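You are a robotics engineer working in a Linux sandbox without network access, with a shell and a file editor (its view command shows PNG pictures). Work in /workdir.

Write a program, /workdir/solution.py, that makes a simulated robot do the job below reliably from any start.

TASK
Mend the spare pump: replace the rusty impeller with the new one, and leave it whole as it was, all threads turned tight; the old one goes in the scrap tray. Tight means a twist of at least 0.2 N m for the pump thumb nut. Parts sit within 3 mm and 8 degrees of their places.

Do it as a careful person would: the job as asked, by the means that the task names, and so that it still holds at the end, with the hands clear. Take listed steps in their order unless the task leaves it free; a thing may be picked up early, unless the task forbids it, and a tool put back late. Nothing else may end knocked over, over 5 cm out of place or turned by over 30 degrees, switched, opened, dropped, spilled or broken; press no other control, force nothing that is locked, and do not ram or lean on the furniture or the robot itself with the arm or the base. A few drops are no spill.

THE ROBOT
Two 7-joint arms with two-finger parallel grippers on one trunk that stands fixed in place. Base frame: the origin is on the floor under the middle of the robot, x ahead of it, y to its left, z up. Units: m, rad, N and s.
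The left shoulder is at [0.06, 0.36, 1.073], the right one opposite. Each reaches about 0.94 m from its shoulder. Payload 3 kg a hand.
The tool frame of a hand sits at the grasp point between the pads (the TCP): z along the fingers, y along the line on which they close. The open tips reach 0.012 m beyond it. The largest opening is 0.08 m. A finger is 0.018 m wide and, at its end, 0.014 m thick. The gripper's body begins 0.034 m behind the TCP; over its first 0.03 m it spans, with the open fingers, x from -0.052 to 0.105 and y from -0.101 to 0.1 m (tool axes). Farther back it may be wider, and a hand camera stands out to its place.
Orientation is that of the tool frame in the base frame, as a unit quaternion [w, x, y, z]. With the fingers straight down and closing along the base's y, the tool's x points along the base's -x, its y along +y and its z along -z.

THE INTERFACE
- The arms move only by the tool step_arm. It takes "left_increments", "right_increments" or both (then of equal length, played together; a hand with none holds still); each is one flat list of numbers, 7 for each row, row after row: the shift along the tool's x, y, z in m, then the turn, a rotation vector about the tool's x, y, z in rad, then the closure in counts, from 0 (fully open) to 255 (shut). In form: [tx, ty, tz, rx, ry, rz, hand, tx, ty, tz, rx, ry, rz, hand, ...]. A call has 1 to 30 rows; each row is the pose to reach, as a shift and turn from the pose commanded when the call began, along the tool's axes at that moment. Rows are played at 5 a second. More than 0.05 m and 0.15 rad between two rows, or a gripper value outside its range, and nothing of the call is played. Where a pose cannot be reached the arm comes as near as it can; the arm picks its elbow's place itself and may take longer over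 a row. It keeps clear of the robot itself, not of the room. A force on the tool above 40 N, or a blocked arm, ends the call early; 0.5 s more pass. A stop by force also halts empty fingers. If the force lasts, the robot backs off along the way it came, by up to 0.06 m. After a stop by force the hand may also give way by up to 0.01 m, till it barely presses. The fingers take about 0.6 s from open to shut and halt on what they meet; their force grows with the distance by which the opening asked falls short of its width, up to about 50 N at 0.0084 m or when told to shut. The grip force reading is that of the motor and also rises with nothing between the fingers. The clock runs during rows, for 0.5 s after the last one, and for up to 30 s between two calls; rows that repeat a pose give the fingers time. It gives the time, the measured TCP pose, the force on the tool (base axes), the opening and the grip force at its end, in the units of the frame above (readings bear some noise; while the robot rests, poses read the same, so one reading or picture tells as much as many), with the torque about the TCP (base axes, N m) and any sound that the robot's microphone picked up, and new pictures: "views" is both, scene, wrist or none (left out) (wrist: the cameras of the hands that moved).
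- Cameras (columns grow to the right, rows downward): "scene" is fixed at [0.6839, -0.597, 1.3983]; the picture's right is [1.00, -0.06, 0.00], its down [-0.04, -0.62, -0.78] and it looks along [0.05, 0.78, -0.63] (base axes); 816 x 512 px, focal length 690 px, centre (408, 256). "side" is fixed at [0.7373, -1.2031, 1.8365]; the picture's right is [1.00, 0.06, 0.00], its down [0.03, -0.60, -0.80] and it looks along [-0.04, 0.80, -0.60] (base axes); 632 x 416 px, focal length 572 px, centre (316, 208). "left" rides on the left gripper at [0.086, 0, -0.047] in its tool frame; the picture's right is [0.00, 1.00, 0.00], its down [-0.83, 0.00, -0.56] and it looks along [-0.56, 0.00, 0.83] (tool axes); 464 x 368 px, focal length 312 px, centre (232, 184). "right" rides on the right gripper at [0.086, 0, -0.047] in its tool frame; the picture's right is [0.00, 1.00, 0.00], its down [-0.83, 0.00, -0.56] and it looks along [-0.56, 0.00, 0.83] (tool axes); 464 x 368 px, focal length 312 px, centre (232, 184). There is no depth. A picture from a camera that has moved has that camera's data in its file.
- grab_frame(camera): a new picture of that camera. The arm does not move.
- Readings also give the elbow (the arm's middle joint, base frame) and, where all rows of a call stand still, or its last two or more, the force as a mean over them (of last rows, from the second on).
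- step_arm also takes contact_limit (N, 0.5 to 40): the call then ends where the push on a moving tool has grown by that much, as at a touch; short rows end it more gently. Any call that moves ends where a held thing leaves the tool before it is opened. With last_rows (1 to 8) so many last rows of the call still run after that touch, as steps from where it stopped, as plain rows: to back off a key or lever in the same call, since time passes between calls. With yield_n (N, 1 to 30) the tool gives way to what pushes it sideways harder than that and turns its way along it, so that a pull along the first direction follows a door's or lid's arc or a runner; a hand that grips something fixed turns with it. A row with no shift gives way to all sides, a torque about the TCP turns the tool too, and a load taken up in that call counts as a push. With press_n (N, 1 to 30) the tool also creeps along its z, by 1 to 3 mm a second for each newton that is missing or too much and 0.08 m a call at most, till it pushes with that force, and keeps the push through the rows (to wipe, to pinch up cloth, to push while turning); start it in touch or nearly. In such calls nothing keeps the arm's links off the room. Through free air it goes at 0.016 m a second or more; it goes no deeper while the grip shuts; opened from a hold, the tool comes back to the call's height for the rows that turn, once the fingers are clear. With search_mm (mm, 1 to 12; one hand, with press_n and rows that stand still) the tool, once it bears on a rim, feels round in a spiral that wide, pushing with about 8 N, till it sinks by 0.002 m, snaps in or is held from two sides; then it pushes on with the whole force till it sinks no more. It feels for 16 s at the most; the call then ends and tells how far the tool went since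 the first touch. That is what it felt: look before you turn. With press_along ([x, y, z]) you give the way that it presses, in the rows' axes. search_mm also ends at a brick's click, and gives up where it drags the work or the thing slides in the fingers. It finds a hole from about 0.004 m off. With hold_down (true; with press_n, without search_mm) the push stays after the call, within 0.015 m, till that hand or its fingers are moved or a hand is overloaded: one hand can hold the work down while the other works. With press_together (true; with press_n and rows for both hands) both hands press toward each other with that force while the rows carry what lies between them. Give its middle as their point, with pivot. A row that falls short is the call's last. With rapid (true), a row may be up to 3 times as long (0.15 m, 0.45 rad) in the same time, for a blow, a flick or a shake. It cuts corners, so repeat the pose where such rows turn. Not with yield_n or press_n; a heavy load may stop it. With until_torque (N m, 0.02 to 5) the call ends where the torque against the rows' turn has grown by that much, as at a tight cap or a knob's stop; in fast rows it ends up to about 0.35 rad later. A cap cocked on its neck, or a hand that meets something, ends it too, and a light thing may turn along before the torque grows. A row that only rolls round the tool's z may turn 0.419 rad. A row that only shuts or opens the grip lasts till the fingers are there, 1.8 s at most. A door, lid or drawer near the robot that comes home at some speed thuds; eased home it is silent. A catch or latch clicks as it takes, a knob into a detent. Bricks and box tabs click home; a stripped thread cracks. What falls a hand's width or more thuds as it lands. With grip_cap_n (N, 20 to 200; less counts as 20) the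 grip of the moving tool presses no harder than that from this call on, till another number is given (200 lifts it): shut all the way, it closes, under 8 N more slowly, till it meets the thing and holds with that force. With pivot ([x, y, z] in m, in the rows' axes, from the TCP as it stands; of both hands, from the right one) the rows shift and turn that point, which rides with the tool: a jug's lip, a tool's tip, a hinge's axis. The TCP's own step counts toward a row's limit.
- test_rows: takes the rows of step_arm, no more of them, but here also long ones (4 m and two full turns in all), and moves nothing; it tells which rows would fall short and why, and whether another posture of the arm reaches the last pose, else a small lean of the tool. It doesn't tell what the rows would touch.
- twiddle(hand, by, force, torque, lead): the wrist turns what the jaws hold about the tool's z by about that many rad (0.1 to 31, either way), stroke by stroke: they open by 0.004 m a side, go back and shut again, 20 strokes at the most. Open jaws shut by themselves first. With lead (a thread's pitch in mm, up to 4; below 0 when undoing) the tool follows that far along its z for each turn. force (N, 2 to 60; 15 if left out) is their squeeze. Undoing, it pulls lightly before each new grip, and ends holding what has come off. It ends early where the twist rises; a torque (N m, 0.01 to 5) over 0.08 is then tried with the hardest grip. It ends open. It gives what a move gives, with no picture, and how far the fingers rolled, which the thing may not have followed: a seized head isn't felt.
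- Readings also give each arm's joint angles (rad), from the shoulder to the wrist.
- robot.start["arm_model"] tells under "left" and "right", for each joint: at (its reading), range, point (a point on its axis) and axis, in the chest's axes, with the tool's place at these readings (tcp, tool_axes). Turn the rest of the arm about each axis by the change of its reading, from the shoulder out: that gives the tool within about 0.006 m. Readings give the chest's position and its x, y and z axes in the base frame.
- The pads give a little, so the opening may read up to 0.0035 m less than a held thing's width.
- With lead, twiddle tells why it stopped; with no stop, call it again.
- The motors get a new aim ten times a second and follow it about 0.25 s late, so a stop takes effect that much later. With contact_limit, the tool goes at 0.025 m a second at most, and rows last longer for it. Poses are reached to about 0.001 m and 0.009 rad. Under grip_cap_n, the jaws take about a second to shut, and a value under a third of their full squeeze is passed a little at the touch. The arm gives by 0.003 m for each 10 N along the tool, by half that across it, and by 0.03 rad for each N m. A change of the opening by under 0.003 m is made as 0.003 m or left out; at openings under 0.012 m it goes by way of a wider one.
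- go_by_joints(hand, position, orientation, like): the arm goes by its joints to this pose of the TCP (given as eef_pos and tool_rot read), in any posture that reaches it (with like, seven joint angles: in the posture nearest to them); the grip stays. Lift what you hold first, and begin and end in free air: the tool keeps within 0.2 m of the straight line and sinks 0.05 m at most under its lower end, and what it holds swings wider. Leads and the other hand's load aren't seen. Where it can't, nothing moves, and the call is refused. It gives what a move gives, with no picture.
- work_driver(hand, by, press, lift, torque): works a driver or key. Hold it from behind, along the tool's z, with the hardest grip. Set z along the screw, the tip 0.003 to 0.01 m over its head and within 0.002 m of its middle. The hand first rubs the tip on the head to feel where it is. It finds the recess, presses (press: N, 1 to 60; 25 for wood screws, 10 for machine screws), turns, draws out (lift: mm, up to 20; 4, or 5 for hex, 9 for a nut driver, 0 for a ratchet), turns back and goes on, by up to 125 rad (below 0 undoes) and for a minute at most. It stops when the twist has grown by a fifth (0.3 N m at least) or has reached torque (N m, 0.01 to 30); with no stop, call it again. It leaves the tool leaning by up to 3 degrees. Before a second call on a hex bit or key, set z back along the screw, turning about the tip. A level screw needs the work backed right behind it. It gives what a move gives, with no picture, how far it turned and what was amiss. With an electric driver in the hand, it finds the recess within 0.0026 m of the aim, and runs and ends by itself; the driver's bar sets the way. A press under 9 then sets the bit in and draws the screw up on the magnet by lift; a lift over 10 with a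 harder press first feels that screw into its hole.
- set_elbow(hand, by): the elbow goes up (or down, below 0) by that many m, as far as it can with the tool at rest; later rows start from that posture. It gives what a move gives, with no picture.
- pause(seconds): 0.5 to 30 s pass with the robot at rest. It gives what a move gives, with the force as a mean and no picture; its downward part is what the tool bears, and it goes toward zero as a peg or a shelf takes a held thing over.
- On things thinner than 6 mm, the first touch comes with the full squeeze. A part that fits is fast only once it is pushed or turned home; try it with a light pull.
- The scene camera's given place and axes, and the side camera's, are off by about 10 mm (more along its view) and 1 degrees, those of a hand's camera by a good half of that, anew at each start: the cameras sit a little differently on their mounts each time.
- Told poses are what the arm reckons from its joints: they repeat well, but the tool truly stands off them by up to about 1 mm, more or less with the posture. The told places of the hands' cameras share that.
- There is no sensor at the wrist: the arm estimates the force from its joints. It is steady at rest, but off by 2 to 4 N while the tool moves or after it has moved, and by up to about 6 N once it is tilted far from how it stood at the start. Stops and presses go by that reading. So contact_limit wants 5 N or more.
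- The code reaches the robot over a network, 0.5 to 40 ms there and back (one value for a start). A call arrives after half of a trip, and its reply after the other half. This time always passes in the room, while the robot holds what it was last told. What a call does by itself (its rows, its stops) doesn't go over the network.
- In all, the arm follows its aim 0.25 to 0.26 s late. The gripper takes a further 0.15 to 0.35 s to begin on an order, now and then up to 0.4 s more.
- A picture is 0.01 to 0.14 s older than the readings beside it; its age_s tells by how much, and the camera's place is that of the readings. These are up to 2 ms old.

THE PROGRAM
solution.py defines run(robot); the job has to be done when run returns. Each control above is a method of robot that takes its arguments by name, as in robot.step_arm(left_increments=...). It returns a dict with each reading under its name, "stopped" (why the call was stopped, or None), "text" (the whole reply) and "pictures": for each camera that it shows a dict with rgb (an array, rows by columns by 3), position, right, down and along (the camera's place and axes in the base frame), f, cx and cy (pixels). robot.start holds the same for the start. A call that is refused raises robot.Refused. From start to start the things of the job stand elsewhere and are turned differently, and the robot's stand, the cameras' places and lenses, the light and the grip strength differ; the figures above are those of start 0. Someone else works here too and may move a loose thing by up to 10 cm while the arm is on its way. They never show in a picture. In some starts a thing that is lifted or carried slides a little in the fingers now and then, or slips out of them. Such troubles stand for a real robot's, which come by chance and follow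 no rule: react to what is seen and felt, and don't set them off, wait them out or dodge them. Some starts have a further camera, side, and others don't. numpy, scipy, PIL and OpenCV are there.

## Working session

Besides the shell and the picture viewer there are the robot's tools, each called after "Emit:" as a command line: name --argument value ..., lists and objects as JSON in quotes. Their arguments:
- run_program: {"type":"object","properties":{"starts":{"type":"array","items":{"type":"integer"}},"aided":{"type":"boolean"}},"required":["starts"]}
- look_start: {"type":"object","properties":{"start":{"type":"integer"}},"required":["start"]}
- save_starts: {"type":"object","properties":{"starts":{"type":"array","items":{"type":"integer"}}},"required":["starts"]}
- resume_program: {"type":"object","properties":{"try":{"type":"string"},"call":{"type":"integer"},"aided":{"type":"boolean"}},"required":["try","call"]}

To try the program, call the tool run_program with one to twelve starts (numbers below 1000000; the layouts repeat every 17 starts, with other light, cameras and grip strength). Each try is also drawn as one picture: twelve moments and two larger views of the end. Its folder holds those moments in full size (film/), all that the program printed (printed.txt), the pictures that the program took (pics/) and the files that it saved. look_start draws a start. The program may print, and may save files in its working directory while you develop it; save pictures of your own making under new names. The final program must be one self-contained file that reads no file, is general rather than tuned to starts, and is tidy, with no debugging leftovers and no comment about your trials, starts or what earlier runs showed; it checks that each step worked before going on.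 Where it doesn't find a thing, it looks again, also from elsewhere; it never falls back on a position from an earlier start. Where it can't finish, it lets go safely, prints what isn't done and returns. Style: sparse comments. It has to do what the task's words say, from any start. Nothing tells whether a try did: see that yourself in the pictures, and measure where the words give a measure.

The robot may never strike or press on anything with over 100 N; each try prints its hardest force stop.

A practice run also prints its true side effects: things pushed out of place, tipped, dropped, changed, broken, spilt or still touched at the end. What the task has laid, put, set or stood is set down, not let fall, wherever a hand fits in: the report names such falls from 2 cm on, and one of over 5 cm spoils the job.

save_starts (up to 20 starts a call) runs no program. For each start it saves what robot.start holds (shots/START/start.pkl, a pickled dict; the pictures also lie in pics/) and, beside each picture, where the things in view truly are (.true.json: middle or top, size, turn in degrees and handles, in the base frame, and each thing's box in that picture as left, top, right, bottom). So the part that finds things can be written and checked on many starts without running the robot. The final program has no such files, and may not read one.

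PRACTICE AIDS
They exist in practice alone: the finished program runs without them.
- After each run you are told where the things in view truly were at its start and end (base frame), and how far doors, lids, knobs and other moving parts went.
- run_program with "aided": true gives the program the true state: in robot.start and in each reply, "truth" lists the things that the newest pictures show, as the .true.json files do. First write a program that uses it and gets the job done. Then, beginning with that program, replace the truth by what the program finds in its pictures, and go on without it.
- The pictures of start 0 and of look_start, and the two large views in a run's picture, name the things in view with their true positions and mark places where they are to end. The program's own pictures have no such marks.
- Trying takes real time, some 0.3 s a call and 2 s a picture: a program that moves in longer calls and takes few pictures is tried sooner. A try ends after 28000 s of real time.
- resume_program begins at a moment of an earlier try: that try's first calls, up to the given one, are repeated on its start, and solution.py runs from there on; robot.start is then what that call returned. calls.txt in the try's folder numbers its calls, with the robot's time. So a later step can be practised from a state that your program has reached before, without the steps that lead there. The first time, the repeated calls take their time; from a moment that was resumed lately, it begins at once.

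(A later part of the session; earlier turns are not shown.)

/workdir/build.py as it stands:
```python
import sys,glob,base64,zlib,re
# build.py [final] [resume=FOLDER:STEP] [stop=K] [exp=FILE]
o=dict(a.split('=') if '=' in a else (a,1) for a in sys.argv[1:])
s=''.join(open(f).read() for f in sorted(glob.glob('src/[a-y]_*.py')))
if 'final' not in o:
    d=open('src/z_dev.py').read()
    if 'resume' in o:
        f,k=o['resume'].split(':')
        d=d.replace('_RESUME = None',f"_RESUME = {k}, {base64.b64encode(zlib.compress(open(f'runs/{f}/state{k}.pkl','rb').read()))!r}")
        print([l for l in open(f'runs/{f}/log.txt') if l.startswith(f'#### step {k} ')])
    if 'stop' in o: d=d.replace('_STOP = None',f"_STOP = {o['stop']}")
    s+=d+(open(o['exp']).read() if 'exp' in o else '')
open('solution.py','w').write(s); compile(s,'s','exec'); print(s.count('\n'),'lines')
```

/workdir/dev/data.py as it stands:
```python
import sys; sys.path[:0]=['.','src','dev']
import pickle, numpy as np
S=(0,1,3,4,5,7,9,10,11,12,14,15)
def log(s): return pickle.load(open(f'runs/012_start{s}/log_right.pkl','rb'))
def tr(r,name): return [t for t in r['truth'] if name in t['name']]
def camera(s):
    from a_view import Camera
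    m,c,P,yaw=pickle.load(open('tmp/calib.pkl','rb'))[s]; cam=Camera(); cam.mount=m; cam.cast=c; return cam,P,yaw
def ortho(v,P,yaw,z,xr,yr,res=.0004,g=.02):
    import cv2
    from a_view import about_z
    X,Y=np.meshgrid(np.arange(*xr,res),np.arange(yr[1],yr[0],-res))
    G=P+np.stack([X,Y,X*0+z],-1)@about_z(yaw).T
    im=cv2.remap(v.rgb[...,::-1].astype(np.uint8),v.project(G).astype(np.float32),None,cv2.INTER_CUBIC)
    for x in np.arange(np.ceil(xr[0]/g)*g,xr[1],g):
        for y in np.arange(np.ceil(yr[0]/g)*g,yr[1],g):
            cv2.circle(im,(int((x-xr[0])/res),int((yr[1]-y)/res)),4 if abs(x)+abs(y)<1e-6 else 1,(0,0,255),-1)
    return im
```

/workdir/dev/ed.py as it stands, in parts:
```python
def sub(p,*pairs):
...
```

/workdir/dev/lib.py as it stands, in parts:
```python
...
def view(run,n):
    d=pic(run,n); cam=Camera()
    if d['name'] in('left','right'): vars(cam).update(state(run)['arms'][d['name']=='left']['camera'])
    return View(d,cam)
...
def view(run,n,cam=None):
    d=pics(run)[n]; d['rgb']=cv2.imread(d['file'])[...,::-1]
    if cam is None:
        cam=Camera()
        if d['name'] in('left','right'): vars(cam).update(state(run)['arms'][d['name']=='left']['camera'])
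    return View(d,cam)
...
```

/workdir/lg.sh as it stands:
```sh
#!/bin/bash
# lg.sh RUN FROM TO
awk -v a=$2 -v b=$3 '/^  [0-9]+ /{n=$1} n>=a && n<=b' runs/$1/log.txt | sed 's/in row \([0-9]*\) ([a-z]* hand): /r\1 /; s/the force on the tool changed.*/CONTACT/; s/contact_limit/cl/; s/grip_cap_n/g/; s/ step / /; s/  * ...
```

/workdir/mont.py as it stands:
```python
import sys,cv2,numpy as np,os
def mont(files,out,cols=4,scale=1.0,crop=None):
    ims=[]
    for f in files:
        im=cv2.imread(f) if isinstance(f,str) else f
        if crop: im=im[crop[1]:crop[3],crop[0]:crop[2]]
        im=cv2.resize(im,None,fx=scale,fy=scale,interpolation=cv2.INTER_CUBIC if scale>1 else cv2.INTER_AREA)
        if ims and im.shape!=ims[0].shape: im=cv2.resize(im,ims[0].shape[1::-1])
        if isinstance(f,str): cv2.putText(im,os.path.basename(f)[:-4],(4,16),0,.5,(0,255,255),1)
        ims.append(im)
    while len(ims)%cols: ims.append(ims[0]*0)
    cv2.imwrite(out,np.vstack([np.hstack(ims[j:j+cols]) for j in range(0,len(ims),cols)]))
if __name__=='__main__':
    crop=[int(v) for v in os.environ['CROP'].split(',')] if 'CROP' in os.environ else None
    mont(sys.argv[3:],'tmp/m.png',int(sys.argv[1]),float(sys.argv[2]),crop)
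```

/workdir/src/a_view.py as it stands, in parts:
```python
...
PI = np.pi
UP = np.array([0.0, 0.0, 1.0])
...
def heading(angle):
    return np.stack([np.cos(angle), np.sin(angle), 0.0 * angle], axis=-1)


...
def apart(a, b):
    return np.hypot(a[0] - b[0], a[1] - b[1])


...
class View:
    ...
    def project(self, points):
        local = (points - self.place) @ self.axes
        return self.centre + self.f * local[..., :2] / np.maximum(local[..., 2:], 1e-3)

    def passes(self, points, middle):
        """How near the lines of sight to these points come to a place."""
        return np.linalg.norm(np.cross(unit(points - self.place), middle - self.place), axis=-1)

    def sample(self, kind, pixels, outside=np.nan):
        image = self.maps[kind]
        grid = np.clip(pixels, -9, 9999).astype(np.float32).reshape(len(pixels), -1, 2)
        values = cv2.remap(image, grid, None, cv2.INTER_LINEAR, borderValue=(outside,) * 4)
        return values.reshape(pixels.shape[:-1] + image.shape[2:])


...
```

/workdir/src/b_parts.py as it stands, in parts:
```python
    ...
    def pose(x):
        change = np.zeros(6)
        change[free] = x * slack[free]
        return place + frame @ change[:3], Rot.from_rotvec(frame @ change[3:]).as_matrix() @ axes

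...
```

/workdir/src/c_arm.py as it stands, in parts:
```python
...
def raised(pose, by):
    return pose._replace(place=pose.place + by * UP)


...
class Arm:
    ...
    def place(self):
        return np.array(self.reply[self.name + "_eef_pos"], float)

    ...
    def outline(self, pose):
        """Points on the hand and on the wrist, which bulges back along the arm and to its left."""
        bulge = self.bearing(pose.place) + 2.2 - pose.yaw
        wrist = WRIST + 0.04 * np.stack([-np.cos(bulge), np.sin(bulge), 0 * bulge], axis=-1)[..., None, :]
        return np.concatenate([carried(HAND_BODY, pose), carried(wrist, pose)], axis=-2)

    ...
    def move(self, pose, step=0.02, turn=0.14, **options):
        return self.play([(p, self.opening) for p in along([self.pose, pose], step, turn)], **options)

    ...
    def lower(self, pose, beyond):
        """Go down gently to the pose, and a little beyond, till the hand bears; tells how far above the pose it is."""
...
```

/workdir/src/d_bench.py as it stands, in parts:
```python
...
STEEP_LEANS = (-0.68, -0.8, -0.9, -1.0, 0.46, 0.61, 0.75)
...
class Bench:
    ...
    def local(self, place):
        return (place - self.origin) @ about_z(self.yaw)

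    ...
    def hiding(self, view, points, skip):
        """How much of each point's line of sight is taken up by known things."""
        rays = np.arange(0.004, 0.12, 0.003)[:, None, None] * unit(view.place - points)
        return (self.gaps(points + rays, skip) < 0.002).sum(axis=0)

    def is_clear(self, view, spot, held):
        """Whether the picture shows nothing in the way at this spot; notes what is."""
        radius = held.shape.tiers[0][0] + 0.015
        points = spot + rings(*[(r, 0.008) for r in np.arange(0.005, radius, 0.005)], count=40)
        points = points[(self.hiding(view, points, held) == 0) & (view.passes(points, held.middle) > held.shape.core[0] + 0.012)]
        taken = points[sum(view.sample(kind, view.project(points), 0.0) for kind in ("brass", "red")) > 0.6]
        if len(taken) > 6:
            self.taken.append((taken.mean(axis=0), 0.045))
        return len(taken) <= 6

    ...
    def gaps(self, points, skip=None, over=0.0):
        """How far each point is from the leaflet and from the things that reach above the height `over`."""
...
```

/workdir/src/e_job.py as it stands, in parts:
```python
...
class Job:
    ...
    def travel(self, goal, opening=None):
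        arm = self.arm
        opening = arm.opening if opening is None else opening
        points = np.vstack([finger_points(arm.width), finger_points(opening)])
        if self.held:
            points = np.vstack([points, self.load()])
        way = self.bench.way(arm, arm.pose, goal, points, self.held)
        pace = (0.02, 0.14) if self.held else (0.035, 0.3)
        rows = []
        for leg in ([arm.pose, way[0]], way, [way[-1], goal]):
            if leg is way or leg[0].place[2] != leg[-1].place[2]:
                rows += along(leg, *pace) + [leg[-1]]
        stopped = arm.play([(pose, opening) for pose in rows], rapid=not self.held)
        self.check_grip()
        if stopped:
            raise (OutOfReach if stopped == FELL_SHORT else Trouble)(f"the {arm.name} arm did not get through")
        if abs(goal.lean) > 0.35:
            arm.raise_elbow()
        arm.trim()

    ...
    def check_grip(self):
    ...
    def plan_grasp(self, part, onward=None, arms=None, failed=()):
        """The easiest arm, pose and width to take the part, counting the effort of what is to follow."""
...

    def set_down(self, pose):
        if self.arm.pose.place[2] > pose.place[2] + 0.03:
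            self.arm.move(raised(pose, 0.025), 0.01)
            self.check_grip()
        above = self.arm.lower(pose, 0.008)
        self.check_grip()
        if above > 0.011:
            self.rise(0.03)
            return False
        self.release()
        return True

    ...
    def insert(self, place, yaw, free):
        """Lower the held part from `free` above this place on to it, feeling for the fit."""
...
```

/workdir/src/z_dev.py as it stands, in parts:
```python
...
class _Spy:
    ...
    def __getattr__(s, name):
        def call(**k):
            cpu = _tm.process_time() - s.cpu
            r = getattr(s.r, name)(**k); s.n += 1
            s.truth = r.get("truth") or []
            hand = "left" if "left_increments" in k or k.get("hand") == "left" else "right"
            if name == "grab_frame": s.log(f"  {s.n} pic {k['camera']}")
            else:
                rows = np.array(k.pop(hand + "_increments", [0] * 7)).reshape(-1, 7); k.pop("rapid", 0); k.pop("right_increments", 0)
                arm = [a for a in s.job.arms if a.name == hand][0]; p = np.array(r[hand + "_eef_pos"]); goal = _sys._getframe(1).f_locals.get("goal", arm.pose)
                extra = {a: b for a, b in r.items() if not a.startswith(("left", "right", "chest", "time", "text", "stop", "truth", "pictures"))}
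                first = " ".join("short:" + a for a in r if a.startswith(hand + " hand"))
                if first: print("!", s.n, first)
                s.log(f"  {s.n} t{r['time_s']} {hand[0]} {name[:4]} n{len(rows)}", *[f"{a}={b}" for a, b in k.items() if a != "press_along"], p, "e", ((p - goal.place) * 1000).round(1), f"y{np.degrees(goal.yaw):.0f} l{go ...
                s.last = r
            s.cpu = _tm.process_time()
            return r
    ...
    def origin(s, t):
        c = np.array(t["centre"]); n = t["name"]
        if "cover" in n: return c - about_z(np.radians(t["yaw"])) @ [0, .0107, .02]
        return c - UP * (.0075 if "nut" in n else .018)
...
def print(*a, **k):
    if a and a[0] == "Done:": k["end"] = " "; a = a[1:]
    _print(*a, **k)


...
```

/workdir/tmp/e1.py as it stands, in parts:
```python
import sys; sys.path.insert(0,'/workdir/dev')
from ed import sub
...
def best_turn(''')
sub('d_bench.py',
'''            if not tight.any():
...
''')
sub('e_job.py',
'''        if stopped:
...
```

```bash
cd /workdir && ./lg.sh 025_start13 83 98 200; echo; ./lg.sh 025_start13 128 150 200; ls runs/025_start13/pics | sed -n '1,200p' | tr '\n' ' ' | sed 's/[0-9]*_[a-z]*.json //g'
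```

```text
 83 t125.8 r n15 [0.6721 -0.1763 0.8234] e [-0. -0.2 0.2] y-15 l-0.50 F [2.3, -2.2, -0.8] w 0.0799 cpu3.5 
 84 t126.8 r set_ n1 hand=right by=0.3 [0.6722 -0.1768 0.8234] e [0.1 -0.7 0.2] y-15 l-0.50 F [1.2, -1.7, 0.7] w 0.0799 short:right hand out of reach, approached as far as the arm can
 85 pic right
= is_there True [(0.56, [-0.0, 0.2, 0.1])]
 86 t127.8 r n2 [0.6723 -0.1761 0.8079] e [0.2 0. -0.3] y-15 l-0.50 F [1.2, 0.5, -0.2] w 0.0799 
 87 t130.7 r n12 cl=6 [0.6717 -0.176 0.7728] e [-0.4 0.1 -0.4] y-15 l-0.50 F [0.3, -1.6, 0.4] w 0.0799 
 88 t132.3 r n1 g=200 [0.6717 -0.1761 0.7732] e [-0.4 0. -0.] y-15 l-0.50 F [-0.4, -1.3, 0.0] w 0.0655 
= grip True [(0.56, [-0.0, 0.2, 0.1])]
 89 t133.6 r n4 [0.6725 -0.1757 0.7882] e [0.4 0.4 -0.] y-15 l-0.50 F [-0.8, -1.5, -2.9] w 0.0655 T[10.5 -1.3 -32.2] y-58.0 t132 
> put_aside new impeller
 90 t137.7 r n14 [0.6749 -0.1877 0.8174] e [-0.8 0.2 0.8] y30 l0.76 F [-1.1, -0.4, -1.8] w 0.0655 cpu0.6 T[15.1 9.7 -12.4] y-97.0 t60 
 91 t138.8 r set_ n1 hand=right by=0.3 [0.6753 -0.1876 0.8169] e [-0.4 0.3 0.3] y30 l0.76 F [-0.1, -1.0, -2.0] w 0.0655 T[14.7 9.6 -11.9] y-97.0 t60 short:right hand out of reach, approached as far as
 92 pic right
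> set_down new impeller
 93 t139.9 r n3 [0.676 -0.1876 0.7968] e [0.3 0.3 0.2] y30 l0.76 F [0.1, -1.4, -3.4] w 0.0655 T[15. 9.6 -11.8] y-97.0 t60 
 94 t142.7 r n12 cl=6 [0.676 -0.188 0.7717] e [0.3 -0.1 8.1] y30 l0.76 F [-0.6, -1.5, 0.8] w 0.0655 T[15. 10. -11.7] y-98.0 t60 r11 CONTACT
 95 t145.0 r n8 [0.676 -0.188 0.7718] e [0.3 -0.1 0.1] y30 l0.76 F [-0.5, -1.5, -1.2] w 0.0703 
 96 t146.1 r n1 [0.676 -0.1881 0.7718] e [0.3 -0.2 0.1] y30 l0.76 F [0.0, -0.9, -1.5] w 0.0775 
 97 t147.4 r n4 [0.676 -0.1884 0.8223] e [0.3 -0.5 0.6] y30 l0.76 F [0.4, -1.4, -0.7] w 0.0775 
= set_down True [(0.56, [-0.0, 0.2, 0.1])]
> find new impeller
 98 t149.6 r n8 [0.6683 -0.1527 0.8988] e [0.5 -0.3 0.] y-64 l0.00 F [0.2, -3.2, -0.2] w 0.0775 

 128 t200.3 r n17 [0.6689 -0.1722 0.8219] e [0. -0.4 -0.2] y-53 l-1.00 F [1.1, -1.8, 0.4] w 0.0799 cpu2.8 
 129 t201.2 r set_ n1 hand=right by=0.3 [0.6688 -0.1719 0.8222] e [-0.1 -0.1 0.1] y-53 l-1.00 F [1.2, -1.5, -2.5] w 0.0799 short:right hand out of reach, approached as far as the arm can
 130 pic right
= is_there True [(0.31, [0.1, -0.2, -0.1])]
 131 t202.1 r n2 [0.6687 -0.1719 0.8072] e [-0.2 -0.1 0.1] y-53 l-1.00 F [2.1, -2.1, -0.2] w 0.0799 
 132 t205.0 r n12 cl=6 [0.6692 -0.1716 0.772] e [0.3 0.2 -0.1] y-53 l-1.00 F [3.0, -1.2, 0.0] w 0.0799 
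 133 t206.6 r n1 g=200 [0.6692 -0.1717 0.772] e [0.3 0.1 -0.1] y-53 l-1.00 F [2.7, -1.3, 0.2] w 0.0655 
= grip True [(0.31, [0.1, -0.2, -0.1])]
 134 t207.9 r n4 [0.6696 -0.1712 0.7871] e [0.7 0.6 -0.] y-53 l-1.00 F [0.8, -1.5, -2.9] w 0.0655 T[5.4 -5.8 -31.1] y-93.0 t132 
> put_aside new impeller
 135 t213.5 r n19 [0.6696 -0.1951 0.8084] e [1. -0.1 -0.1] y22 l0.69 F [-0.2, -0.9, -1.8] w 0.0655 cpu1.2 T[11.4 6.1 -7.4] y-120.0 t36 
 136 t214.5 r set_ n1 hand=right by=0.3 [0.6695 -0.1951 0.8083] e [0.9 -0.1 -0.2] y22 l0.69 F [1.2, -0.2, -2.7] w 0.0655 T[11.5 6.1 -7.3] y-120.0 t36 short:right hand out of reach, approached as far a
 137 pic right
> set_down new impeller
 138 t215.6 r n3 [0.6684 -0.1948 0.7884] e [-0.2 0.2 -0.1] y22 l0.69 F [0.6, -2.1, -3.1] w 0.0655 T[11.6 6.8 -7.4] y-120.0 t36 
 139 t218.6 r n12 cl=6 [0.6681 -0.1954 0.7607] e [-0.5 -0.4 5.2] y22 l0.69 F [-1.6, -4.5, -3.4] w 0.0655 T[9.9 5.4 -6.7] y-124.0 t26 r12 the force on the tool passed its limit at 40 N (the readings ar
 140 t219.2 r n8 [0.6685 -0.1947 0.7604] e [0.4 0.7 -0.3] y22 l0.65 F [0.8, 1.5, -0.2] w 0.0756 r1 the force on the tool passed its limit at 40 N (the readings are from after the stop)
 141 t220.8 r n1 [0.6689 -0.1949 0.7604] e [0.4 -0.2 0.] y22 l0.67 F [1.6, -0.5, -0.6] w 0.0775 
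 142 t222.1 r n4 [0.6686 -0.1952 0.81] e [0.1 -0.5 -0.4] y22 l0.67 F [1.3, -0.9, -0.4] w 0.0775 
= set_down True [(0.31, [0.1, -0.2, -0.1])]
> find new impeller
 143 t224.6 r n7 [0.6586 -0.1619 0.8988] e [-0.2 -0.5 0.] y-65 l0.00 F [1.1, 0.3, -2.0] w 0.0775 
 144 pic right
 145 t226.4 r n6 [0.6396 -0.2023 0.8987] e [-0.2 0. -0.1] y15 l0.00 F [1.4, 0.6, -1.5] w 0.0775 
 146 pic right
 147 t228.2 r n6 [0.6772 -0.2284 0.8989] e [0.3 -0.4 0.1] y95 l0.00 F [-0.7, 0.6, -0.1] w 0.0775 
 148 pic right
 149 t229.9 r n6 [0.7085 -0.1962 0.8984] e [0. -0.4 -0.4] y176 l0.00 F [0.4, -0.2, -1.3] w 0.0775 
 150 pic right
= circle 0.76 [0.6703 -0.1953 0.7398] t0 T[-0.3 1.2 0.2] y-127.0 t0
> pick_up new impeller
000_left.png 000_right.png 000_scene.png 000_side.png 003_scene.png 004_side.png 008_left.png 010_left.png 012_left.png 015_left.png 017_left.png 019_left.png 022_left.png 032_right.png 035_right.png 037_right.png 039_right.png 042_right.png 044_right.png 051_right.png 053_right.png 058_right.png 062_right.png 064_right.png 066_right.png 069_right.png 071_right.png 073_right.png 077_right.png 090_right.png 092_right.png 094_right.png 096_right.png 099_right.png 103_right.png 111_right.png 119_right.png 122_right.png 124_right.png 126_right.png 130_right.png 133_right.png 142_right.png 144_right.png 147_right.png 149_right.png 151_right.png 155_right.png 163_right.png 170_right.png 173_right.png 175_right.png 177_right.png 180_right.png 184_right.png 193_right.png 195_right.png 197_right.png 199_right.png 202_right.png 205_right.png 213_right.png 221_right.png 223_right.png 225_right.png 227_right.png 
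```

```bash
cd /workdir && python3 - <<'E'
import sys; sys.path.insert(0,'/workdir/dev')
from ed import sub
sub('z_dev.py','if first: print','if first and name != "set_elbow": print')
sub('d_bench.py',
('        points = points[(self.hiding','        if len(taken) > 6'),
'''        shown = (self.hiding(view, points, held) == 0) & (view.passes(points, held.middle) > held.shape.core[0] + 0.012)
        taken = points[shown & (sum(view.sample(kind, view.project(points), 0.0) for kind in ("brass", "red")) > 0.6)]
''')
sub('e_job.py',
('    def set_down','        self.check_grip()\n        if above > 0.011'),
'''    def set_down(self, pose):
        arm = self.arm
        if arm.pose.place[2] > pose.place[2] + 0.03:
            arm.move(raised(pose, 0.025), 0.01)
            self.check_grip()
        above = arm.lower(pose, min(0.008, arm.outline(pose)[:, 2].min() - self.bench.origin[2] - 0.001))
''')
E
python3 build.py exp=exp/tip.py
```

```text
1594 lines
```

Emit:
run_program --starts '[3,4,0,9,11,15]' --aided true

```text
start 3: the program ran to its end; ended at 152 s after 96 calls; force stops 0; side effects: none; picture: runs/026_start3/film.png
truly, at the start (base frame, m): new impeller middle [0.726, -0.285, 0.758], turned 115.0 degrees; clear pump cover middle [0.704, -0.13, 0.812], turned -45.0 degrees; pump thumb nut middle [0.738, -0.097, 0.809], turned -45.0 degrees; pump thumb nut middle [0.64, -0.123, 0.809], turned -45.0 degrees; pump thumb nut middle [0.712, -0.194, 0.809], turned -45.0 degrees; rusty impeller middle [0.697, -0.138, 0.791], turned -45.0 degrees; scrap top [0.53, 0.064, 0.744], turned -45.0 degrees; scrap tray middle [0.53, 0.064, 0.755], turned -45.0 degrees; leaflet middle [0.881, -0.027, 0.873], turned -48.0 degrees
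truly, at the end (base frame, m): new impeller middle [0.945, -0.421, 0.758], turned 80.0 degrees; clear pump cover middle [0.704, -0.13, 0.812], turned -45.0 degrees; pump thumb nut middle [0.738, -0.097, 0.809], turned -45.0 degrees; pump thumb nut middle [0.64, -0.123, 0.809], turned -45.0 degrees; pump thumb nut middle [0.712, -0.194, 0.809], turned -45.0 degrees; rusty impeller middle [0.697, -0.138, 0.791], turned -45.0 degrees; scrap top [0.53, 0.064, 0.744], turned -45.0 degrees
0 
59 [238, -58, 20] 132 regrasp regrasp ok 46 ! 93 pick_up Trouble('no hand can get at the new impeller')
Stopped: no hand can get at the new impeller. Not done: 1; 2; 3; 4; 5; 6; 7; 8; 9; 10

start 4: the program ran to its end; ended at 310 s after 196 calls; force stops 0; side effects: none; picture: runs/026_start4/film.png
truly, at the start (base frame, m): new impeller middle [0.484, -0.047, 0.758], turned 18.0 degrees; clear pump cover middle [0.669, -0.024, 0.812], turned -45.0 degrees; pump thumb nut middle [0.702, 0.009, 0.809], turned -45.0 degrees; pump thumb nut middle [0.605, -0.017, 0.809], turned -45.0 degrees; pump thumb nut middle [0.676, -0.088, 0.809], turned -45.0 degrees; rusty impeller middle [0.661, -0.032, 0.791], turned -45.0 degrees; scrap top [0.495, 0.17, 0.744], turned -45.0 degrees; scrap tray middle [0.495, 0.17, 0.755], turned -45.0 degrees; leaflet middle [0.818, 0.146, 0.873], turned -51.0 degrees
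truly, at the end (base frame, m): new impeller middle [0.702, -0.16, 0.758], turned -143.0 degrees; clear pump cover middle [0.669, -0.024, 0.812], turned -45.0 degrees; pump thumb nut middle [0.702, 0.009, 0.809], turned -45.0 degrees; pump thumb nut middle [0.605, -0.017, 0.809], turned -45.0 degrees; pump thumb nut middle [0.676, -0.088, 0.809], turned -45.0 degrees; rusty impeller middle [0.661, -0.032, 0.791], turned -45.0 degrees; scrap top [0.495, 0.17, 0.744], turned -45.0 degrees; leaflet middle [0.818, 0.146, 0.873], turned -51.0 degrees; scrap tray middle [0.495, 0.17, 0.755], turned -45.0 degrees
0 
59 [131, -162, 19] 132 regrasp regrasp ok 44 no: 96 is_there new impeller

119 [149, -54, 19] 132 regrasp regrasp ok 45 
164 [112, -95, 19] 132 regrasp regrasp ok 47

start 0: the program ran to its end; ended at 239 s after 150 calls; force stops 0; side effects: none; picture: runs/026_start0/film.png
truly, at the start (base frame, m): new impeller middle [0.777, -0.11, 0.758], turned -174.0 degrees; clear pump cover middle [0.74, 0.047, 0.812], turned -45.0 degrees; pump thumb nut middle [0.773, 0.08, 0.809], turned -45.0 degrees; pump thumb nut middle [0.676, 0.054, 0.809], turned -45.0 degrees; pump thumb nut middle [0.747, -0.017, 0.809], turned -45.0 degrees; rusty impeller middle [0.732, 0.039, 0.791], turned -45.0 degrees; scrap top [0.566, 0.24, 0.744], turned -45.0 degrees; scrap tray middle [0.566, 0.24, 0.755], turned -45.0 degrees
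truly, at the end (base frame, m): new impeller middle [0.796, -0.215, 0.758], turned -58.0 degrees; clear pump cover middle [0.74, 0.047, 0.812], turned -45.0 degrees; pump thumb nut middle [0.773, 0.08, 0.809], turned -45.0 degrees; pump thumb nut middle [0.676, 0.054, 0.809], turned -45.0 degrees; pump thumb nut middle [0.747, -0.017, 0.809], turned -45.0 degrees; rusty impeller middle [0.732, 0.039, 0.791], turned -45.0 degrees; scrap top [0.566, 0.24, 0.744], turned -45.0 degrees
0 
59 [234, -131, 18] 132 regrasp regrasp ok 46 
105 [239, -117, 18] 132 regrasp regrasp ok 45 Stopped: the new impeller slipped from the fingers. Not done: 1; 2; 3; 4; 5; 6; 7; 8; 9; 10

start 9: the program ran to its end; ended at 277 s after 181 calls; force stops 0; side effects: none; picture: runs/026_start9/film.png
truly, at the start (base frame, m): new impeller middle [0.767, -0.24, 0.758], turned -114.0 degrees; clear pump cover middle [0.775, -0.06, 0.812], turned -45.0 degrees; pump thumb nut middle [0.808, -0.026, 0.809], turned -45.0 degrees; pump thumb nut middle [0.711, -0.052, 0.809], turned -45.0 degrees; pump thumb nut middle [0.782, -0.123, 0.809], turned -45.0 degrees; rusty impeller middle [0.767, -0.067, 0.791], turned -45.0 degrees; scrap top [0.601, 0.134, 0.744], turned -45.0 degrees; scrap tray middle [0.601, 0.134, 0.755], turned -45.0 degrees; leaflet middle [0.879, 0.143, 0.873], turned -35.0 degrees
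truly, at the end (base frame, m): new impeller middle [0.598, -0.061, 0.758], turned 105.0 degrees; clear pump cover middle [0.775, -0.06, 0.812], turned -45.0 degrees; pump thumb nut middle [0.808, -0.026, 0.809], turned -45.0 degrees; pump thumb nut middle [0.711, -0.052, 0.809], turned -45.0 degrees; pump thumb nut middle [0.782, -0.123, 0.809], turned -45.0 degrees; rusty impeller middle [0.767, -0.067, 0.791], turned -45.0 degrees; scrap top [0.601, 0.134, 0.744], turned -45.0 degrees; scrap tray middle [0.601, 0.134, 0.755], turned -45.0 degrees; leaflet middle [0.879, 0.143, 0.873], turned -35.0 degrees
0 
59 [-149, -113, 19] 132 regrasp regrasp ok 47 
104 [-183, -156, 19] 132 regrasp regrasp ok 46 
150 [-194, -153, 19] 132 regrasp regrasp ok 42

start 11: the program ran to its end; ended at 281 s after 177 calls; force stops 0; side effects: none; picture: runs/026_start11/film.png
truly, at the start (base frame, m): new impeller middle [0.754, -0.126, 0.758], turned -125.0 degrees; clear pump cover middle [0.634, 0.011, 0.812], turned -45.0 degrees; pump thumb nut middle [0.667, 0.044, 0.809], turned -45.0 degrees; pump thumb nut middle [0.57, 0.018, 0.809], turned -45.0 degrees; pump thumb nut middle [0.641, -0.053, 0.809], turned -45.0 degrees; rusty impeller middle [0.626, 0.003, 0.791], turned -45.0 degrees; scrap top [0.46, 0.205, 0.744], turned -45.0 degrees; scrap tray middle [0.46, 0.205, 0.755], turned -45.0 degrees
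truly, at the end (base frame, m): new impeller middle [0.808, -0.294, 0.758], turned 68.0 degrees; clear pump cover middle [0.634, 0.011, 0.812], turned -45.0 degrees; pump thumb nut middle [0.667, 0.044, 0.809], turned -45.0 degrees; pump thumb nut middle [0.57, 0.018, 0.809], turned -45.0 degrees; pump thumb nut middle [0.641, -0.053, 0.809], turned -45.0 degrees; rusty impeller middle [0.626, 0.003, 0.791], turned -45.0 degrees; scrap top [0.46, 0.205, 0.744], turned -45.0 degrees; steel top platen middle [0.898, -0.389, 0.77], turned -45.0 degrees; blue end cap middle [0.979, -0.287, 0.752], turned -45.0 degrees; orange core sleeve middle [0.962, -0.467, 0.792], turned -45.0 degrees; clear pressure barrel middle [1.061, -0.354, 0.806], turned -45.0 degrees; leaflet middle [0.857, 0.063, 0.873], turned -44.0 degrees
0 
61 [111, -118, 19] 132 regrasp regrasp ! 79 put_aside Lost('the new impeller slipped from the fingers')
ok 36 
101 [129, -153, 19] 132 regrasp regrasp ok 42 
146 [126, -146, 19] 132 regrasp regrasp ok 45

start 15: the program ran to its end; ended at 87 s after 59 calls; force stops 0; side effects: none; picture: runs/026_start15/film.png
truly, at the start (base frame, m): new impeller middle [0.763, -0.331, 0.758], turned 110.0 degrees; clear pump cover middle [0.704, -0.059, 0.812], turned -45.0 degrees; pump thumb nut middle [0.738, -0.026, 0.809], turned -45.0 degrees; pump thumb nut middle [0.64, -0.052, 0.809], turned -45.0 degrees; pump thumb nut middle [0.712, -0.123, 0.809], turned -45.0 degrees; rusty impeller middle [0.697, -0.067, 0.791], turned -45.0 degrees; scrap top [0.53, 0.134, 0.744], turned -45.0 degrees; scrap tray middle [0.53, 0.134, 0.755], turned -45.0 degrees
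truly, at the end (base frame, m): new impeller middle [0.694, -0.245, 0.758], turned 159.0 degrees; clear pump cover middle [0.704, -0.059, 0.812], turned -45.0 degrees; pump thumb nut middle [0.738, -0.026, 0.809], turned -45.0 degrees; pump thumb nut middle [0.64, -0.052, 0.809], turned -45.0 degrees; pump thumb nut middle [0.712, -0.123, 0.809], turned -45.0 degrees; rusty impeller middle [0.697, -0.067, 0.791], turned -45.0 degrees; scrap top [0.53, 0.134, 0.744], turned -45.0 degrees
0 Stopped: the new impeller slipped from the fingers. Not done: 1; 2; 3; 4; 5; 6; 7; 8; 9; 10
```

```bash
cd /workdir && ./lg.sh 026_start3 74 97 200; cat dev/access.py
```

```text
 74 t117.8 r n4 [0.8235 -0.3398 0.7855] e [-0.2 0. -0.1] y-98 l-1.00 F [2.4, -3.6, -1.5] w 0.0653 T[-0.5 -8.2 -29.5] y-9.0 t132 
> put_aside new impeller
 75 t122.8 r n19 [0.8298 -0.4143 0.808] e [-0. -0.1 0.2] y-15 l0.68 F [-0.4, -2.8, -4.0] w 0.0653 cpu0.7 T[12.2 -1.7 -7.] y79.0 t36 
 76 t124.2 r set_ n1 hand=right by=0.3 [0.83 -0.4129 0.8073] e [0.2 1.3 -0.5] y-15 l0.68 F [-0.4, -2.0, -3.8] w 0.0653 T[12. -2.1 -6.3] y79.0 t36 short:right hand out of reach, approached as far as th
 77 pic right
> set_down new impeller
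 78 t125.4 r n3 [0.83 -0.4149 0.7886] e [0.2 -0.7 0.8] y-15 l0.68 F [-0.6, -1.2, -2.5] w 0.0653 T[12. -2.1 -6.6] y79.0 t36 
 79 t127.8 r n9 cl=6 [0.8298 -0.4148 0.7626] e [-0. -0.6 1.] y-15 l0.68 F [-1.2, -1.4, -0.9] w 0.0653 T[12.2 -2.2 -6.6] y79.0 t36 
 80 t130.3 r n8 [0.8297 -0.4146 0.7625] e [-0.1 -0.4 0.9] y-15 l0.68 F [-1.1, -1.0, -0.3] w 0.0702 
 81 t131.4 r n1 [0.8297 -0.4147 0.7626] e [-0.1 -0.5 1.] y-15 l0.68 F [-1.1, -1.0, -0.3] w 0.0774 
 82 t132.8 r n4 [0.8297 -0.4146 0.8124] e [-0.1 -0.4 0.8] y-15 l0.68 F [-1.4, -3.1, -2.4] w 0.0774 
= set_down True [(0.33, [0.5, -0.2, -0.1])]
> find new impeller
 83 t134.5 r n6 [0.8318 -0.3826 0.8991] e [-0.3 -1.1 0.7] y-84 l0.00 F [-0.7, -0.5, -1.4] w 0.08 
 84 pic right
 85 t136.3 r n6 [0.8005 -0.4142 0.8985] e [-0.2 -0.4 0.1] y-4 l0.00 F [0.8, -0.2, 0.0] w 0.08 
 86 pic right
 87 t138.2 r n6 [0.8277 -0.4502 0.8985] e [0.6 0.1 0.1] y76 l0.00 F [-0.1, 0.6, -1.1] w 0.08 
 88 pic right
 89 t140.0 r n6 [0.8379 -0.4275 0.9136] e [0.2 0.3 0.2] y156 l0.00 F [1.5, -1.6, 0.1] w 0.08 
 90 pic right
= circle 0.76 [0.8483 -0.4203 0.7384] t0 T[-0.2 0.3 1.6] y79.0 t0
> pick_up new impeller
 91 t144.5 r n11 [0.8485 -0.4201 0.8247] e [0.2 0.2 0.3] y-7 l0.75 F [-0.9, -3.6, -3.1] w 0.0299 cpu1.7 
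 92 t145.3 r set_ n1 hand=right by=0.3 [0.8485 -0.4204 0.8247] e [0.2 -0.1 0.3] y-7 l0.75 F [-0.5, -4.9, -2.6] w 0.0299 short:right hand out of reach, approached as far as the arm can
 93 pic right
= see new impeller True [0.9433 -0.421 0.7392] y-99.3 t0 T[1.7 0. 0.8] y80.0 t0 [(0.45, [0.0, -0.0, -0.0])]
! pick_up Trouble('no hand can get at the new impeller')
 94 t146.4 r n2 [0.8476 -0.4196 0.8538] e [-0.7 0.7 -0.6] y-7 l0.75 F [-0.4, -3.5, -3.5] w 0.0299 
 95 t148.3 r n6 [0.8279 -0.4187 1.0029] e [-0.7 0.2 -0.3] y-7 l0.00 F [0.4, -1.9, -0.6] w 0.0299 
 96 t151.8 r n11 [0.3906 -0.4801 1.1235] e [0.6 -0.2 0.3] y0 l0.00 F [1.4, 0.0, 2.1] w 0.0299 
from lib import *
from mock import Mock, load, truth
import time
def job(i,k=1):
    st=load(i); T=truth(i); c=at(T['rusty impeller'][0]['centre'],.74); y=np.radians(T['rusty impeller'][0]['yaw'])
    j=Job(Mock(st)); b=j.bench; b.set_pump(c,y)
    v=View(st['pictures']['scene'],Camera()); p,_,_=best_of(*scan(v,PUMP_MARKS,c,.1,.002,[y])); v.place=v.place+c-p; b.find_leaflet(v)
    b.tray=at(T['scrap tray'][0]['centre'],.74),y; j.new.place=at(T['new impeller'][0]['centre'],.74)
    return j
if __name__=='__main__':
    rng=np.random.default_rng(int(sys.argv[1])); J=[job(i) for i in range(17)]; out=[]; t=time.time()
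    while time.time()-t<float(sys.argv[2]):
        i=rng.integers(17); j=J[i]; b=j.bench; b.set_pump(b.origin,b.yaw); k=rng.integers(3); n=j.nuts[k]
        for q in j.nuts[:k]: q.place=None
        loc=np.array([rng.uniform(-.13,.15),rng.uniform(-.11,.13),0]); P=b.spot(loc)
        g=b.gaps(P+.01*UP,n,.008)
        if not .0135<g<.05: continue
        z=.006*(b.gaps(P+.001*UP,n)<1e-6); kind=rng.choice([0,90,180])
        n.axes=Rot.from_rotvec(np.radians(kind)*heading(rng.uniform(0,7))).as_matrix(); n.place=P+UP*(z+{0:.0105,90:.0134,180:.0045}[kind])-.0105*n.axes[:,2]
        try: a,p,w=j.plan_grasp(n); r=(a.name,p.yaw-b.yaw,p.lean,float(n.grasp(p.yaw,p.lean)[1]))
        except Trouble: r=None
        out.append((i,k,loc,kind,g,r))
    pickle.dump(out,open(f'tmp/acc{sys.argv[1]}.pkl','wb'))
```

```bash
cd /workdir && cat > dev/shove.py <<'E'
from lib import *
import lib, mock, time
orig=Job.steps
Job.steps=lambda s: orig(s)[:5]
rng=np.random.default_rng(int(sys.argv[1]))
for i in range(int(sys.argv[1]),17,2):
    import io, contextlib
    with contextlib.redirect_stdout(io.StringIO()): j=mock.go(i)
    b=j.bench; res=[]; n=0
    for p in [j.new,j.cover,*j.nuts]:
        P0=p.place.copy()
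        for a in np.arange(12)*PI/6+rng.uniform():
            P=P0+rng.uniform(.06,.1)*heading(a)
            R=p.shape.tiers[0][0]
            if b.gaps(P+.001*UP,p)<R+.003 or apart(P,b.tray[0])<.07 or b.local(P)[1]<-.27: continue
            p.place=P; n+=1
            try:
                arm,pose,w=j.plan_grasp(p)
                if pose.lean in STEEP_LEANS: res.append(f"{p.name[:3]}{(b.local(P)[:2]*1000).round().astype(int).tolist()} steep{pose.lean}")
            except Trouble: res.append(f"{p.name[:3]}{(b.local(P)[:2]*1000).round().astype(int).tolist()} g{1000*(b.gaps(P+.001*UP,p)-R):.0f} NONE")
        p.place=P0
    print(i,n,'new',(b.local(j.new.place)[:2]*1000).round(),*res,sep=' | ',flush=True)
E
(python3 dev/shove.py 0 > tmp/m0.txt 2>&1 &  python3 dev/shove.py 1 > tmp/m1.txt 2>&1; wait); cat tmp/m0.txt tmp/m1.txt
```

```text
0 | 32 | new | [137. -74.] | new[196, 0] steep0.46
2 | 36 | new | [  34. -126.]
4 | 36 | new | [-115. -136.]
6 | 34 | new | [ -98. -144.]
8 | 34 | new | [240. -22.] | new[239, 51] steep0.46 | new[329, -21] steep0.46 | new[321, 26] g45 NONE | new[272, 35] steep0.61 | thu[143, 48] g16 NONE
10 | 34 | new | [148. -20.] | thu[112, -57] steep0.46
12 | 35 | new | [ 105. -141.]
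14 | 28 | new | [  89. -139.] | thu[187, -21] steep0.46 | thu[226, -37] steep0.46 | thu[219, -23] steep0.61 | thu[191, 12] g64 NONE | thu[152, 24] g26 NONE
16 | 31 | new | [243. -77.] | new[322, -28] steep0.46
1 | 32 | new | [-110. -133.]
3 | 28 | new | [124. -83.] | thu[223, 62] steep0.46
5 | 28 | new | [160.  29.]
7 | 32 | new | [184. -47.]
9 | 34 | new | [ 122. -122.] | thu[210, -33] steep0.46 | thu[288, -85] steep0.46 | thu[142, 29] g15 NONE | thu[186, -19] steep0.46 | thu[177, 18] g51 NONE
11 | 30 | new | [182.  -1.]
13 | 35 | new | [218.  -8.] | new[244, 73] steep0.46 | new[281, 49] steep0.46
15 | 40 | new | [ 233. -140.]
```

```bash
cd /workdir && python3 build.py final && (python3 -m pyflakes solution.py; python3 -m black --version) 2>&1 | tail -2; awk 'length>132{print FILENAME":"FNR": "$0}' src/[a-e]_*.py; python3 - <<'E'
import ast,re,collections
s=open('/workdir/solution.py').read(); t=ast.parse(s)
names=set()
for n in ast.walk(t):
    if isinstance(n,(ast.FunctionDef,ast.ClassDef)): names.add(n.name)
    if isinstance(n,ast.Name) and isinstance(n.ctx,ast.Store): names.add(n.id)
    if isinstance(n,ast.Attribute) and isinstance(n.ctx,ast.Store): names.add(n.attr)
    if isinstance(n,ast.alias): names.add(n.asname or n.name)
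print([n for n in names if len(re.findall(r'\b'+n+r'\b',s))<2])
for f in ast.walk(t):
    if isinstance(f,ast.FunctionDef):
        st={n.id for n in ast.walk(f) if isinstance(n,ast.Name) and isinstance(n.ctx,ast.Store)}|{a.arg for a in f.args.args}
        ld={n.id for n in ast.walk(f) if isinstance(n,ast.Name) and isinstance(n.ctx,ast.Load)}
        if st-ld-{'_','self'}: print(f.name,st-ld-{'_','self'})
E
```

```text
1447 lines
python3.13: No module named pyflakes
python3.13: No module named black
src/b_parts.py:19:     return np.c_[radius * np.cos(angle) + aside * np.cos(across), radius * np.sin(angle) + aside * np.sin(across), np.full(10, 0.0141)]
src/b_parts.py:30:         round=1, period=PI / 3, sure=0.43, bulk=rings((0.033, 0), (0.016, 0), (0.033, 0.003), (0.031, 0.014), (0.009, 0.036), count=24),
src/b_parts.py:52:     edges=INLET + [Edge(ring(0.0042, 0.0101, 16, s), "light", -1) for s in STUDS] + [Edge(ring(0.0061, 0.0101, 16, s), "plain") for s in STUDS],
src/b_parts.py:72: PUMP_BLOCKS = ([(-0.039, -0.001, 0.109, 0.059, 0, 0.006), (-0.1, 0.01, 0.05, 0.023, 0, 0.056), (0.072, 0.03, 0.041, 0.014, 0, 0.056),
src/b_parts.py:73:                 (0, 0, 0, 0, 0.048, 0.052)] + [(*s[:2], 0, 0, *size) for s in STUDS for size in ((0.011, 0.052), (0.004, STUD_TOP))])
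src/b_parts.py:138:     tries = [Rot.from_rotvec(np.radians(tilt) * heading(2 * PI * k / count)).as_matrix() for tilt, count in tilts for k in range(count)]
src/b_parts.py:148:     place, axes, quality = best_fit(fit([view], PUMP_EDGES, p, about_z(yaw), (0.02, 0.02, 0.02, 0, 0, 0.1), (6, 3, 2)) for p in starts)
src/c_arm.py:8: HAND_BODY = np.array([[side * x, y, z] for side in (1, -1) for x, z in ((0.007, -0.034), (0.02, -0.034), (0.026, -0.06), (0.033, -0.09))
src/c_arm.py:137:         self.ordered = self.place + 0.3 * np.clip(place - self.place, -0.002, 0.002), Rot.from_rotvec(0.5 * twist).as_matrix() @ axes
src/d_bench.py:32:         columns = [(self.place + top * axis + (radius * np.hypot(*axis[:2]) + top * max(0, -axis[2])) * UP, radius) for radius, top in self.shape.tiers]
src/d_bench.py:101:         layers = [[scan(view, marks, at(near, self.origin[2] + height), 0.15, 0.003) for view in views] for height in np.arange(0.006, 0.115, 0.005)]
src/d_bench.py:158:                 flat = np.hypot((abs(c * (x - bx) + s * (y - by)) - length).clip(0), (abs(c * (y - by) - s * (x - bx)) - width).clip(0)) - radius
src/d_bench.py:174:         effort = 0.1 * abs(pose.yaw - arm.bearing(pose.place)) + 40 * (0.025 - room).clip(0) + (0.3 if part.askew else 2) * abs(pose.lean)
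src/d_bench.py:201:         floor = self.origin[2] + 0.005 + max([0.01] + [p.shape.tiers[-1][1] for p in self.parts if not (p.fitted or p is held or p.shape is RUSTY)])
src/e_job.py:100:         guesses = sorted((best_of(*scan(view, PUMP_MARKS, middle, 0.45, 0.006, yaws)) for view in self.fixed_views()), key=lambda g: -g[1])
src/e_job.py:160:         place, score, yaw = best_of(*scan(view, TRAY_MARKS, at(middle, self.bench.origin[2]), span, 0.006, np.radians(np.arange(0, 180, 10))))
src/e_job.py:244:         axes = Rot.from_quat([*np.cross(axes[:, 2], squared), np.linalg.norm(squared) + axes[:, 2] @ squared + 1e-9]).as_matrix() @ axes
src/e_job.py:272:         slid = best_fit(fit([view], edges, part.place + frame @ [x, 0, z], part.axes, (0.003, 0.0005, 0.003, 0, 0.1, spin), (12, 6, 3, 2), frame)
src/e_job.py:300:         for arm, lean, lift in product(arms or self.arms, LEANS if part.fitted else LEANS + STEEP_LEANS, (0.0, 0.006) if part.shape is NUT else (0.0,)):
src/e_job.py:566:         arm, lean = min(((a, lean) for a in self.arms for lean in LEANS), key=lambda o: self.stroke_room(o[0], nut, o[1])[0] + 0.2 * (o[0] is not self.arm))
src/e_job.py:637:                 + [(f"tighten {nut.name}", partial(deliver, nut, self.screw_on, lambda arm, lean, nut=nut: self.stroke_room(arm, nut, lean)[0]))
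[]
scan {'score'}
```

```bash
cd /workdir && awk 'length>120 && length<=132{print substr(FILENAME,5,1)":"FNR": "$0}' src/[a-e]_*.py
```

```text
a:120:         likely = (red + blue < -0.12) & (red < 0.02) & (red > -0.45) & (blue < 0.1) & (blue > -0.4) & (green > 50) & (green < 240)
a:214:     layers = [weight * view.sample(kind, view.project(grid + UP * points[0, 2]), 0.25) for kind, points, weight in marks]
a:220:     return grid[pad:-pad, pad:-pad].reshape(-1, 3), scores.max(axis=0).ravel(), np.asarray(yaws)[scores.argmax(axis=0).ravel()]
b:27:         edges=[disc, bore] + [Edge(vane(k, side * 0.001)[::side], "light", weight=0.6) for k in range(6) for side in (1, -1)],
b:36: # A fit counts from quality `sure` on. `tiers` and `core` are radii and heights: of the bulk, and of a ball of its colour.
b:70:               + [Edge(ring(0.0118, 0.0915), "light", -1), Edge(ring(0.018, 0.0915), "light"), Edge(ring(0.0414, 0.052, 60), None)])
b:128:     found = best_fit(fit([view], shape.edges[:shape.round], p, np.eye(3), (0.01, 0.01, 0.0005, 0, 0, 0), (8, 4, 2)) for p in starts)
b:131:     return fit([view], shape.edges, found.place, best_turn([view], shape, *found[:2]), (0.005, 0.005, 0.0005, 0, 0, 0.1), (3, 2, 2))
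c:11:                         for x, z in ((-0.052, -0.082), (-0.052, -0.064), (-0.052, -0.046), (-0.038, -0.046), (0.055, -0.075),
c:29:                      for out, z in ((0, 0.012), (0.013, 0.012), (0, -0.008), (0.018, -0.008), (0.012, -0.023), (0.026, -0.023))])
c:40:     rows = np.r_[0, np.cumsum(np.maximum(np.linalg.norm(change[:, :3], axis=1) / step, np.hypot(*change[:, 3:].T) / turn) + 1e-9)]
c:75:         return Pose(self.place, rough + wrap(np.arctan2(-axes[0, 1], axes[1, 1]) - rough), np.arctan2(-axes[2, 0], -axes[2, 2]))
c:115:             self.reply = self.robot.step_arm(**{self.name + "_increments": [round(float(v), 7) for v in rows]}, **options)
c:151:             if "force" not in (stopped or "") or self.place[2] < pose.place[2] + 0.0015 or self.place[2] > before - 0.001:
d:8: GRID = np.stack(np.meshgrid(np.arange(-0.5, 0.5, CELL), np.arange(-0.4, 0.3, CELL), [0.0], indexing="ij"), axis=-1)[:, :, 0]
d:34:             return [(columns[0][0] + stud, 0.011) for stud in STUDS @ self.axes.T] + [(columns[0][0], 0.052), columns[1]]
d:44:         """The poses in which fingers fit on the part, how far each is from square on it, and the widths that they meet."""
d:141:         blocks = [(*self.spot([x, y, 0])[:2], self.yaw, *size, floor + top) for x, y, *size, top in PUMP_BLOCKS + beyond]
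d:143:             for x, y, *size in ((0.063, 0, 0, 0.053), (-0.063, 0, 0, 0.053), (0, 0.053, 0.063, 0), (0, -0.053, 0.063, 0)):
d:144:                 blocks.append((*(self.tray[0] + about_z(self.tray[1]) @ [x, y, 0])[:2], self.tray[1], *size, 0.003, floor + 0.03))
d:163:         """The hand's clearance while it takes or leaves the part in these poses; with a width, that of its fingers too."""
d:184:         edge = ndimage.distance_transform_edt(np.pad(ndimage.median_filter(self.bare | explained, 3), 1))[1:-1, 1:-1] * CELL
d:200:         """Poses from start to goal that pass low over what stands between, and over loose parts wherever they may be."""
d:211:             tight = (self.gaps(swept, held).min(axis=1) < (0.011 if held else 0.02)) | (swept[..., 2].min(axis=1) < floor)
e:71:         if not self.held and not self.arm.reaches(Pose(at(place, self.bench.origin[2] + 0.16), self.arm.bearing(place), 0.15)):
e:75:         return [View(self.robot.grab_frame(camera=name)["pictures"][name], camera) for name, camera in self.fixed.items()]
e:106:             place, score, yaw = best_of(*scan(view, PUMP_MARKS, place, 0.25, 0.004, np.radians(np.arange(-180, 180, 3))))
e:118:         for turn, ahead, aside, height in ((0, -0.05, 0, 0.3), (1.3, 0, 0.04, 0.2), (0, -0.02, -0.05, 0.18), (0, -0.02, 0.05, 0.17),
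e:161:         place, score, yaw = best_of(*scan(view, TRAY_MARKS, place, 0.012, 0.002, yaw + np.radians(np.r_[-9:10:3, 81:100:3])))
e:166:         for view in chain(views, self.search_views(bench.tray and bench.tray[0], lambda v: self.tray_in(v, bench.origin, 0.55)[0])):
e:201:         views = [self.look_from(over - back * heading(yaw), yaw) for yaw in sorted(yaws, reverse=bool(arm.pose.yaw > yaws.mean()))]
e:225:         found = fit([view], edges, part.place, part.axes, (0.002, 0.002, 0.0005, 0, 0, 0.05 if part.shape.period else 0))
e:307:                 efforts += np.where(abs(axis[:, 1]) < 0.7, 0.5 * abs(level) + 3 * abs(level - np.clip(level, -0.85, 0.61)), 10)
e:315:             options.append((efforts[k] + 0.3 * (arm is not self.arm), arm, Pose(poses.place[k], YAWS[k], lean), widths[k]))
e:344:             if arm.lower(pose, 0) < 0.003 and (failed or not flat or self.is_there(arm.look(), part)) and self.grip(part, width):
e:368:             efforts = bench.effort(arm, Pose(grips[k], YAWS, lean), part, self.hold.width if self.held else part.shape.width)
e:481:         return (sits(fit([self.arm.look()], part.shape.edges, home, about_z(self.bench.yaw), (0.003, 0.003, 0.003, 0, 0, 0.03)))
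e:486:             return self.bench.effort(arm, Pose(self.bench.spot(part.home) + part.shape.grip * UP, YAWS, lean), part).min()
e:511:         return self.bench.effort(arm, Pose(self.bench.tray[0] + (0.004 + RUSTY.grip) * UP, YAWS, lean), self.rusty).min()
e:517:             efforts = bench.effort(arm, Pose(floor + RUSTY.grip * UP, YAWS, lean), self.rusty) + 0.25 * abs(YAWS - arm.pose.yaw)
e:523:             if apart(bench.tray[0], floor) < 0.008 and apart(arm.pose.place, pose.place) < 0.001 and self.set_down(pose):
```

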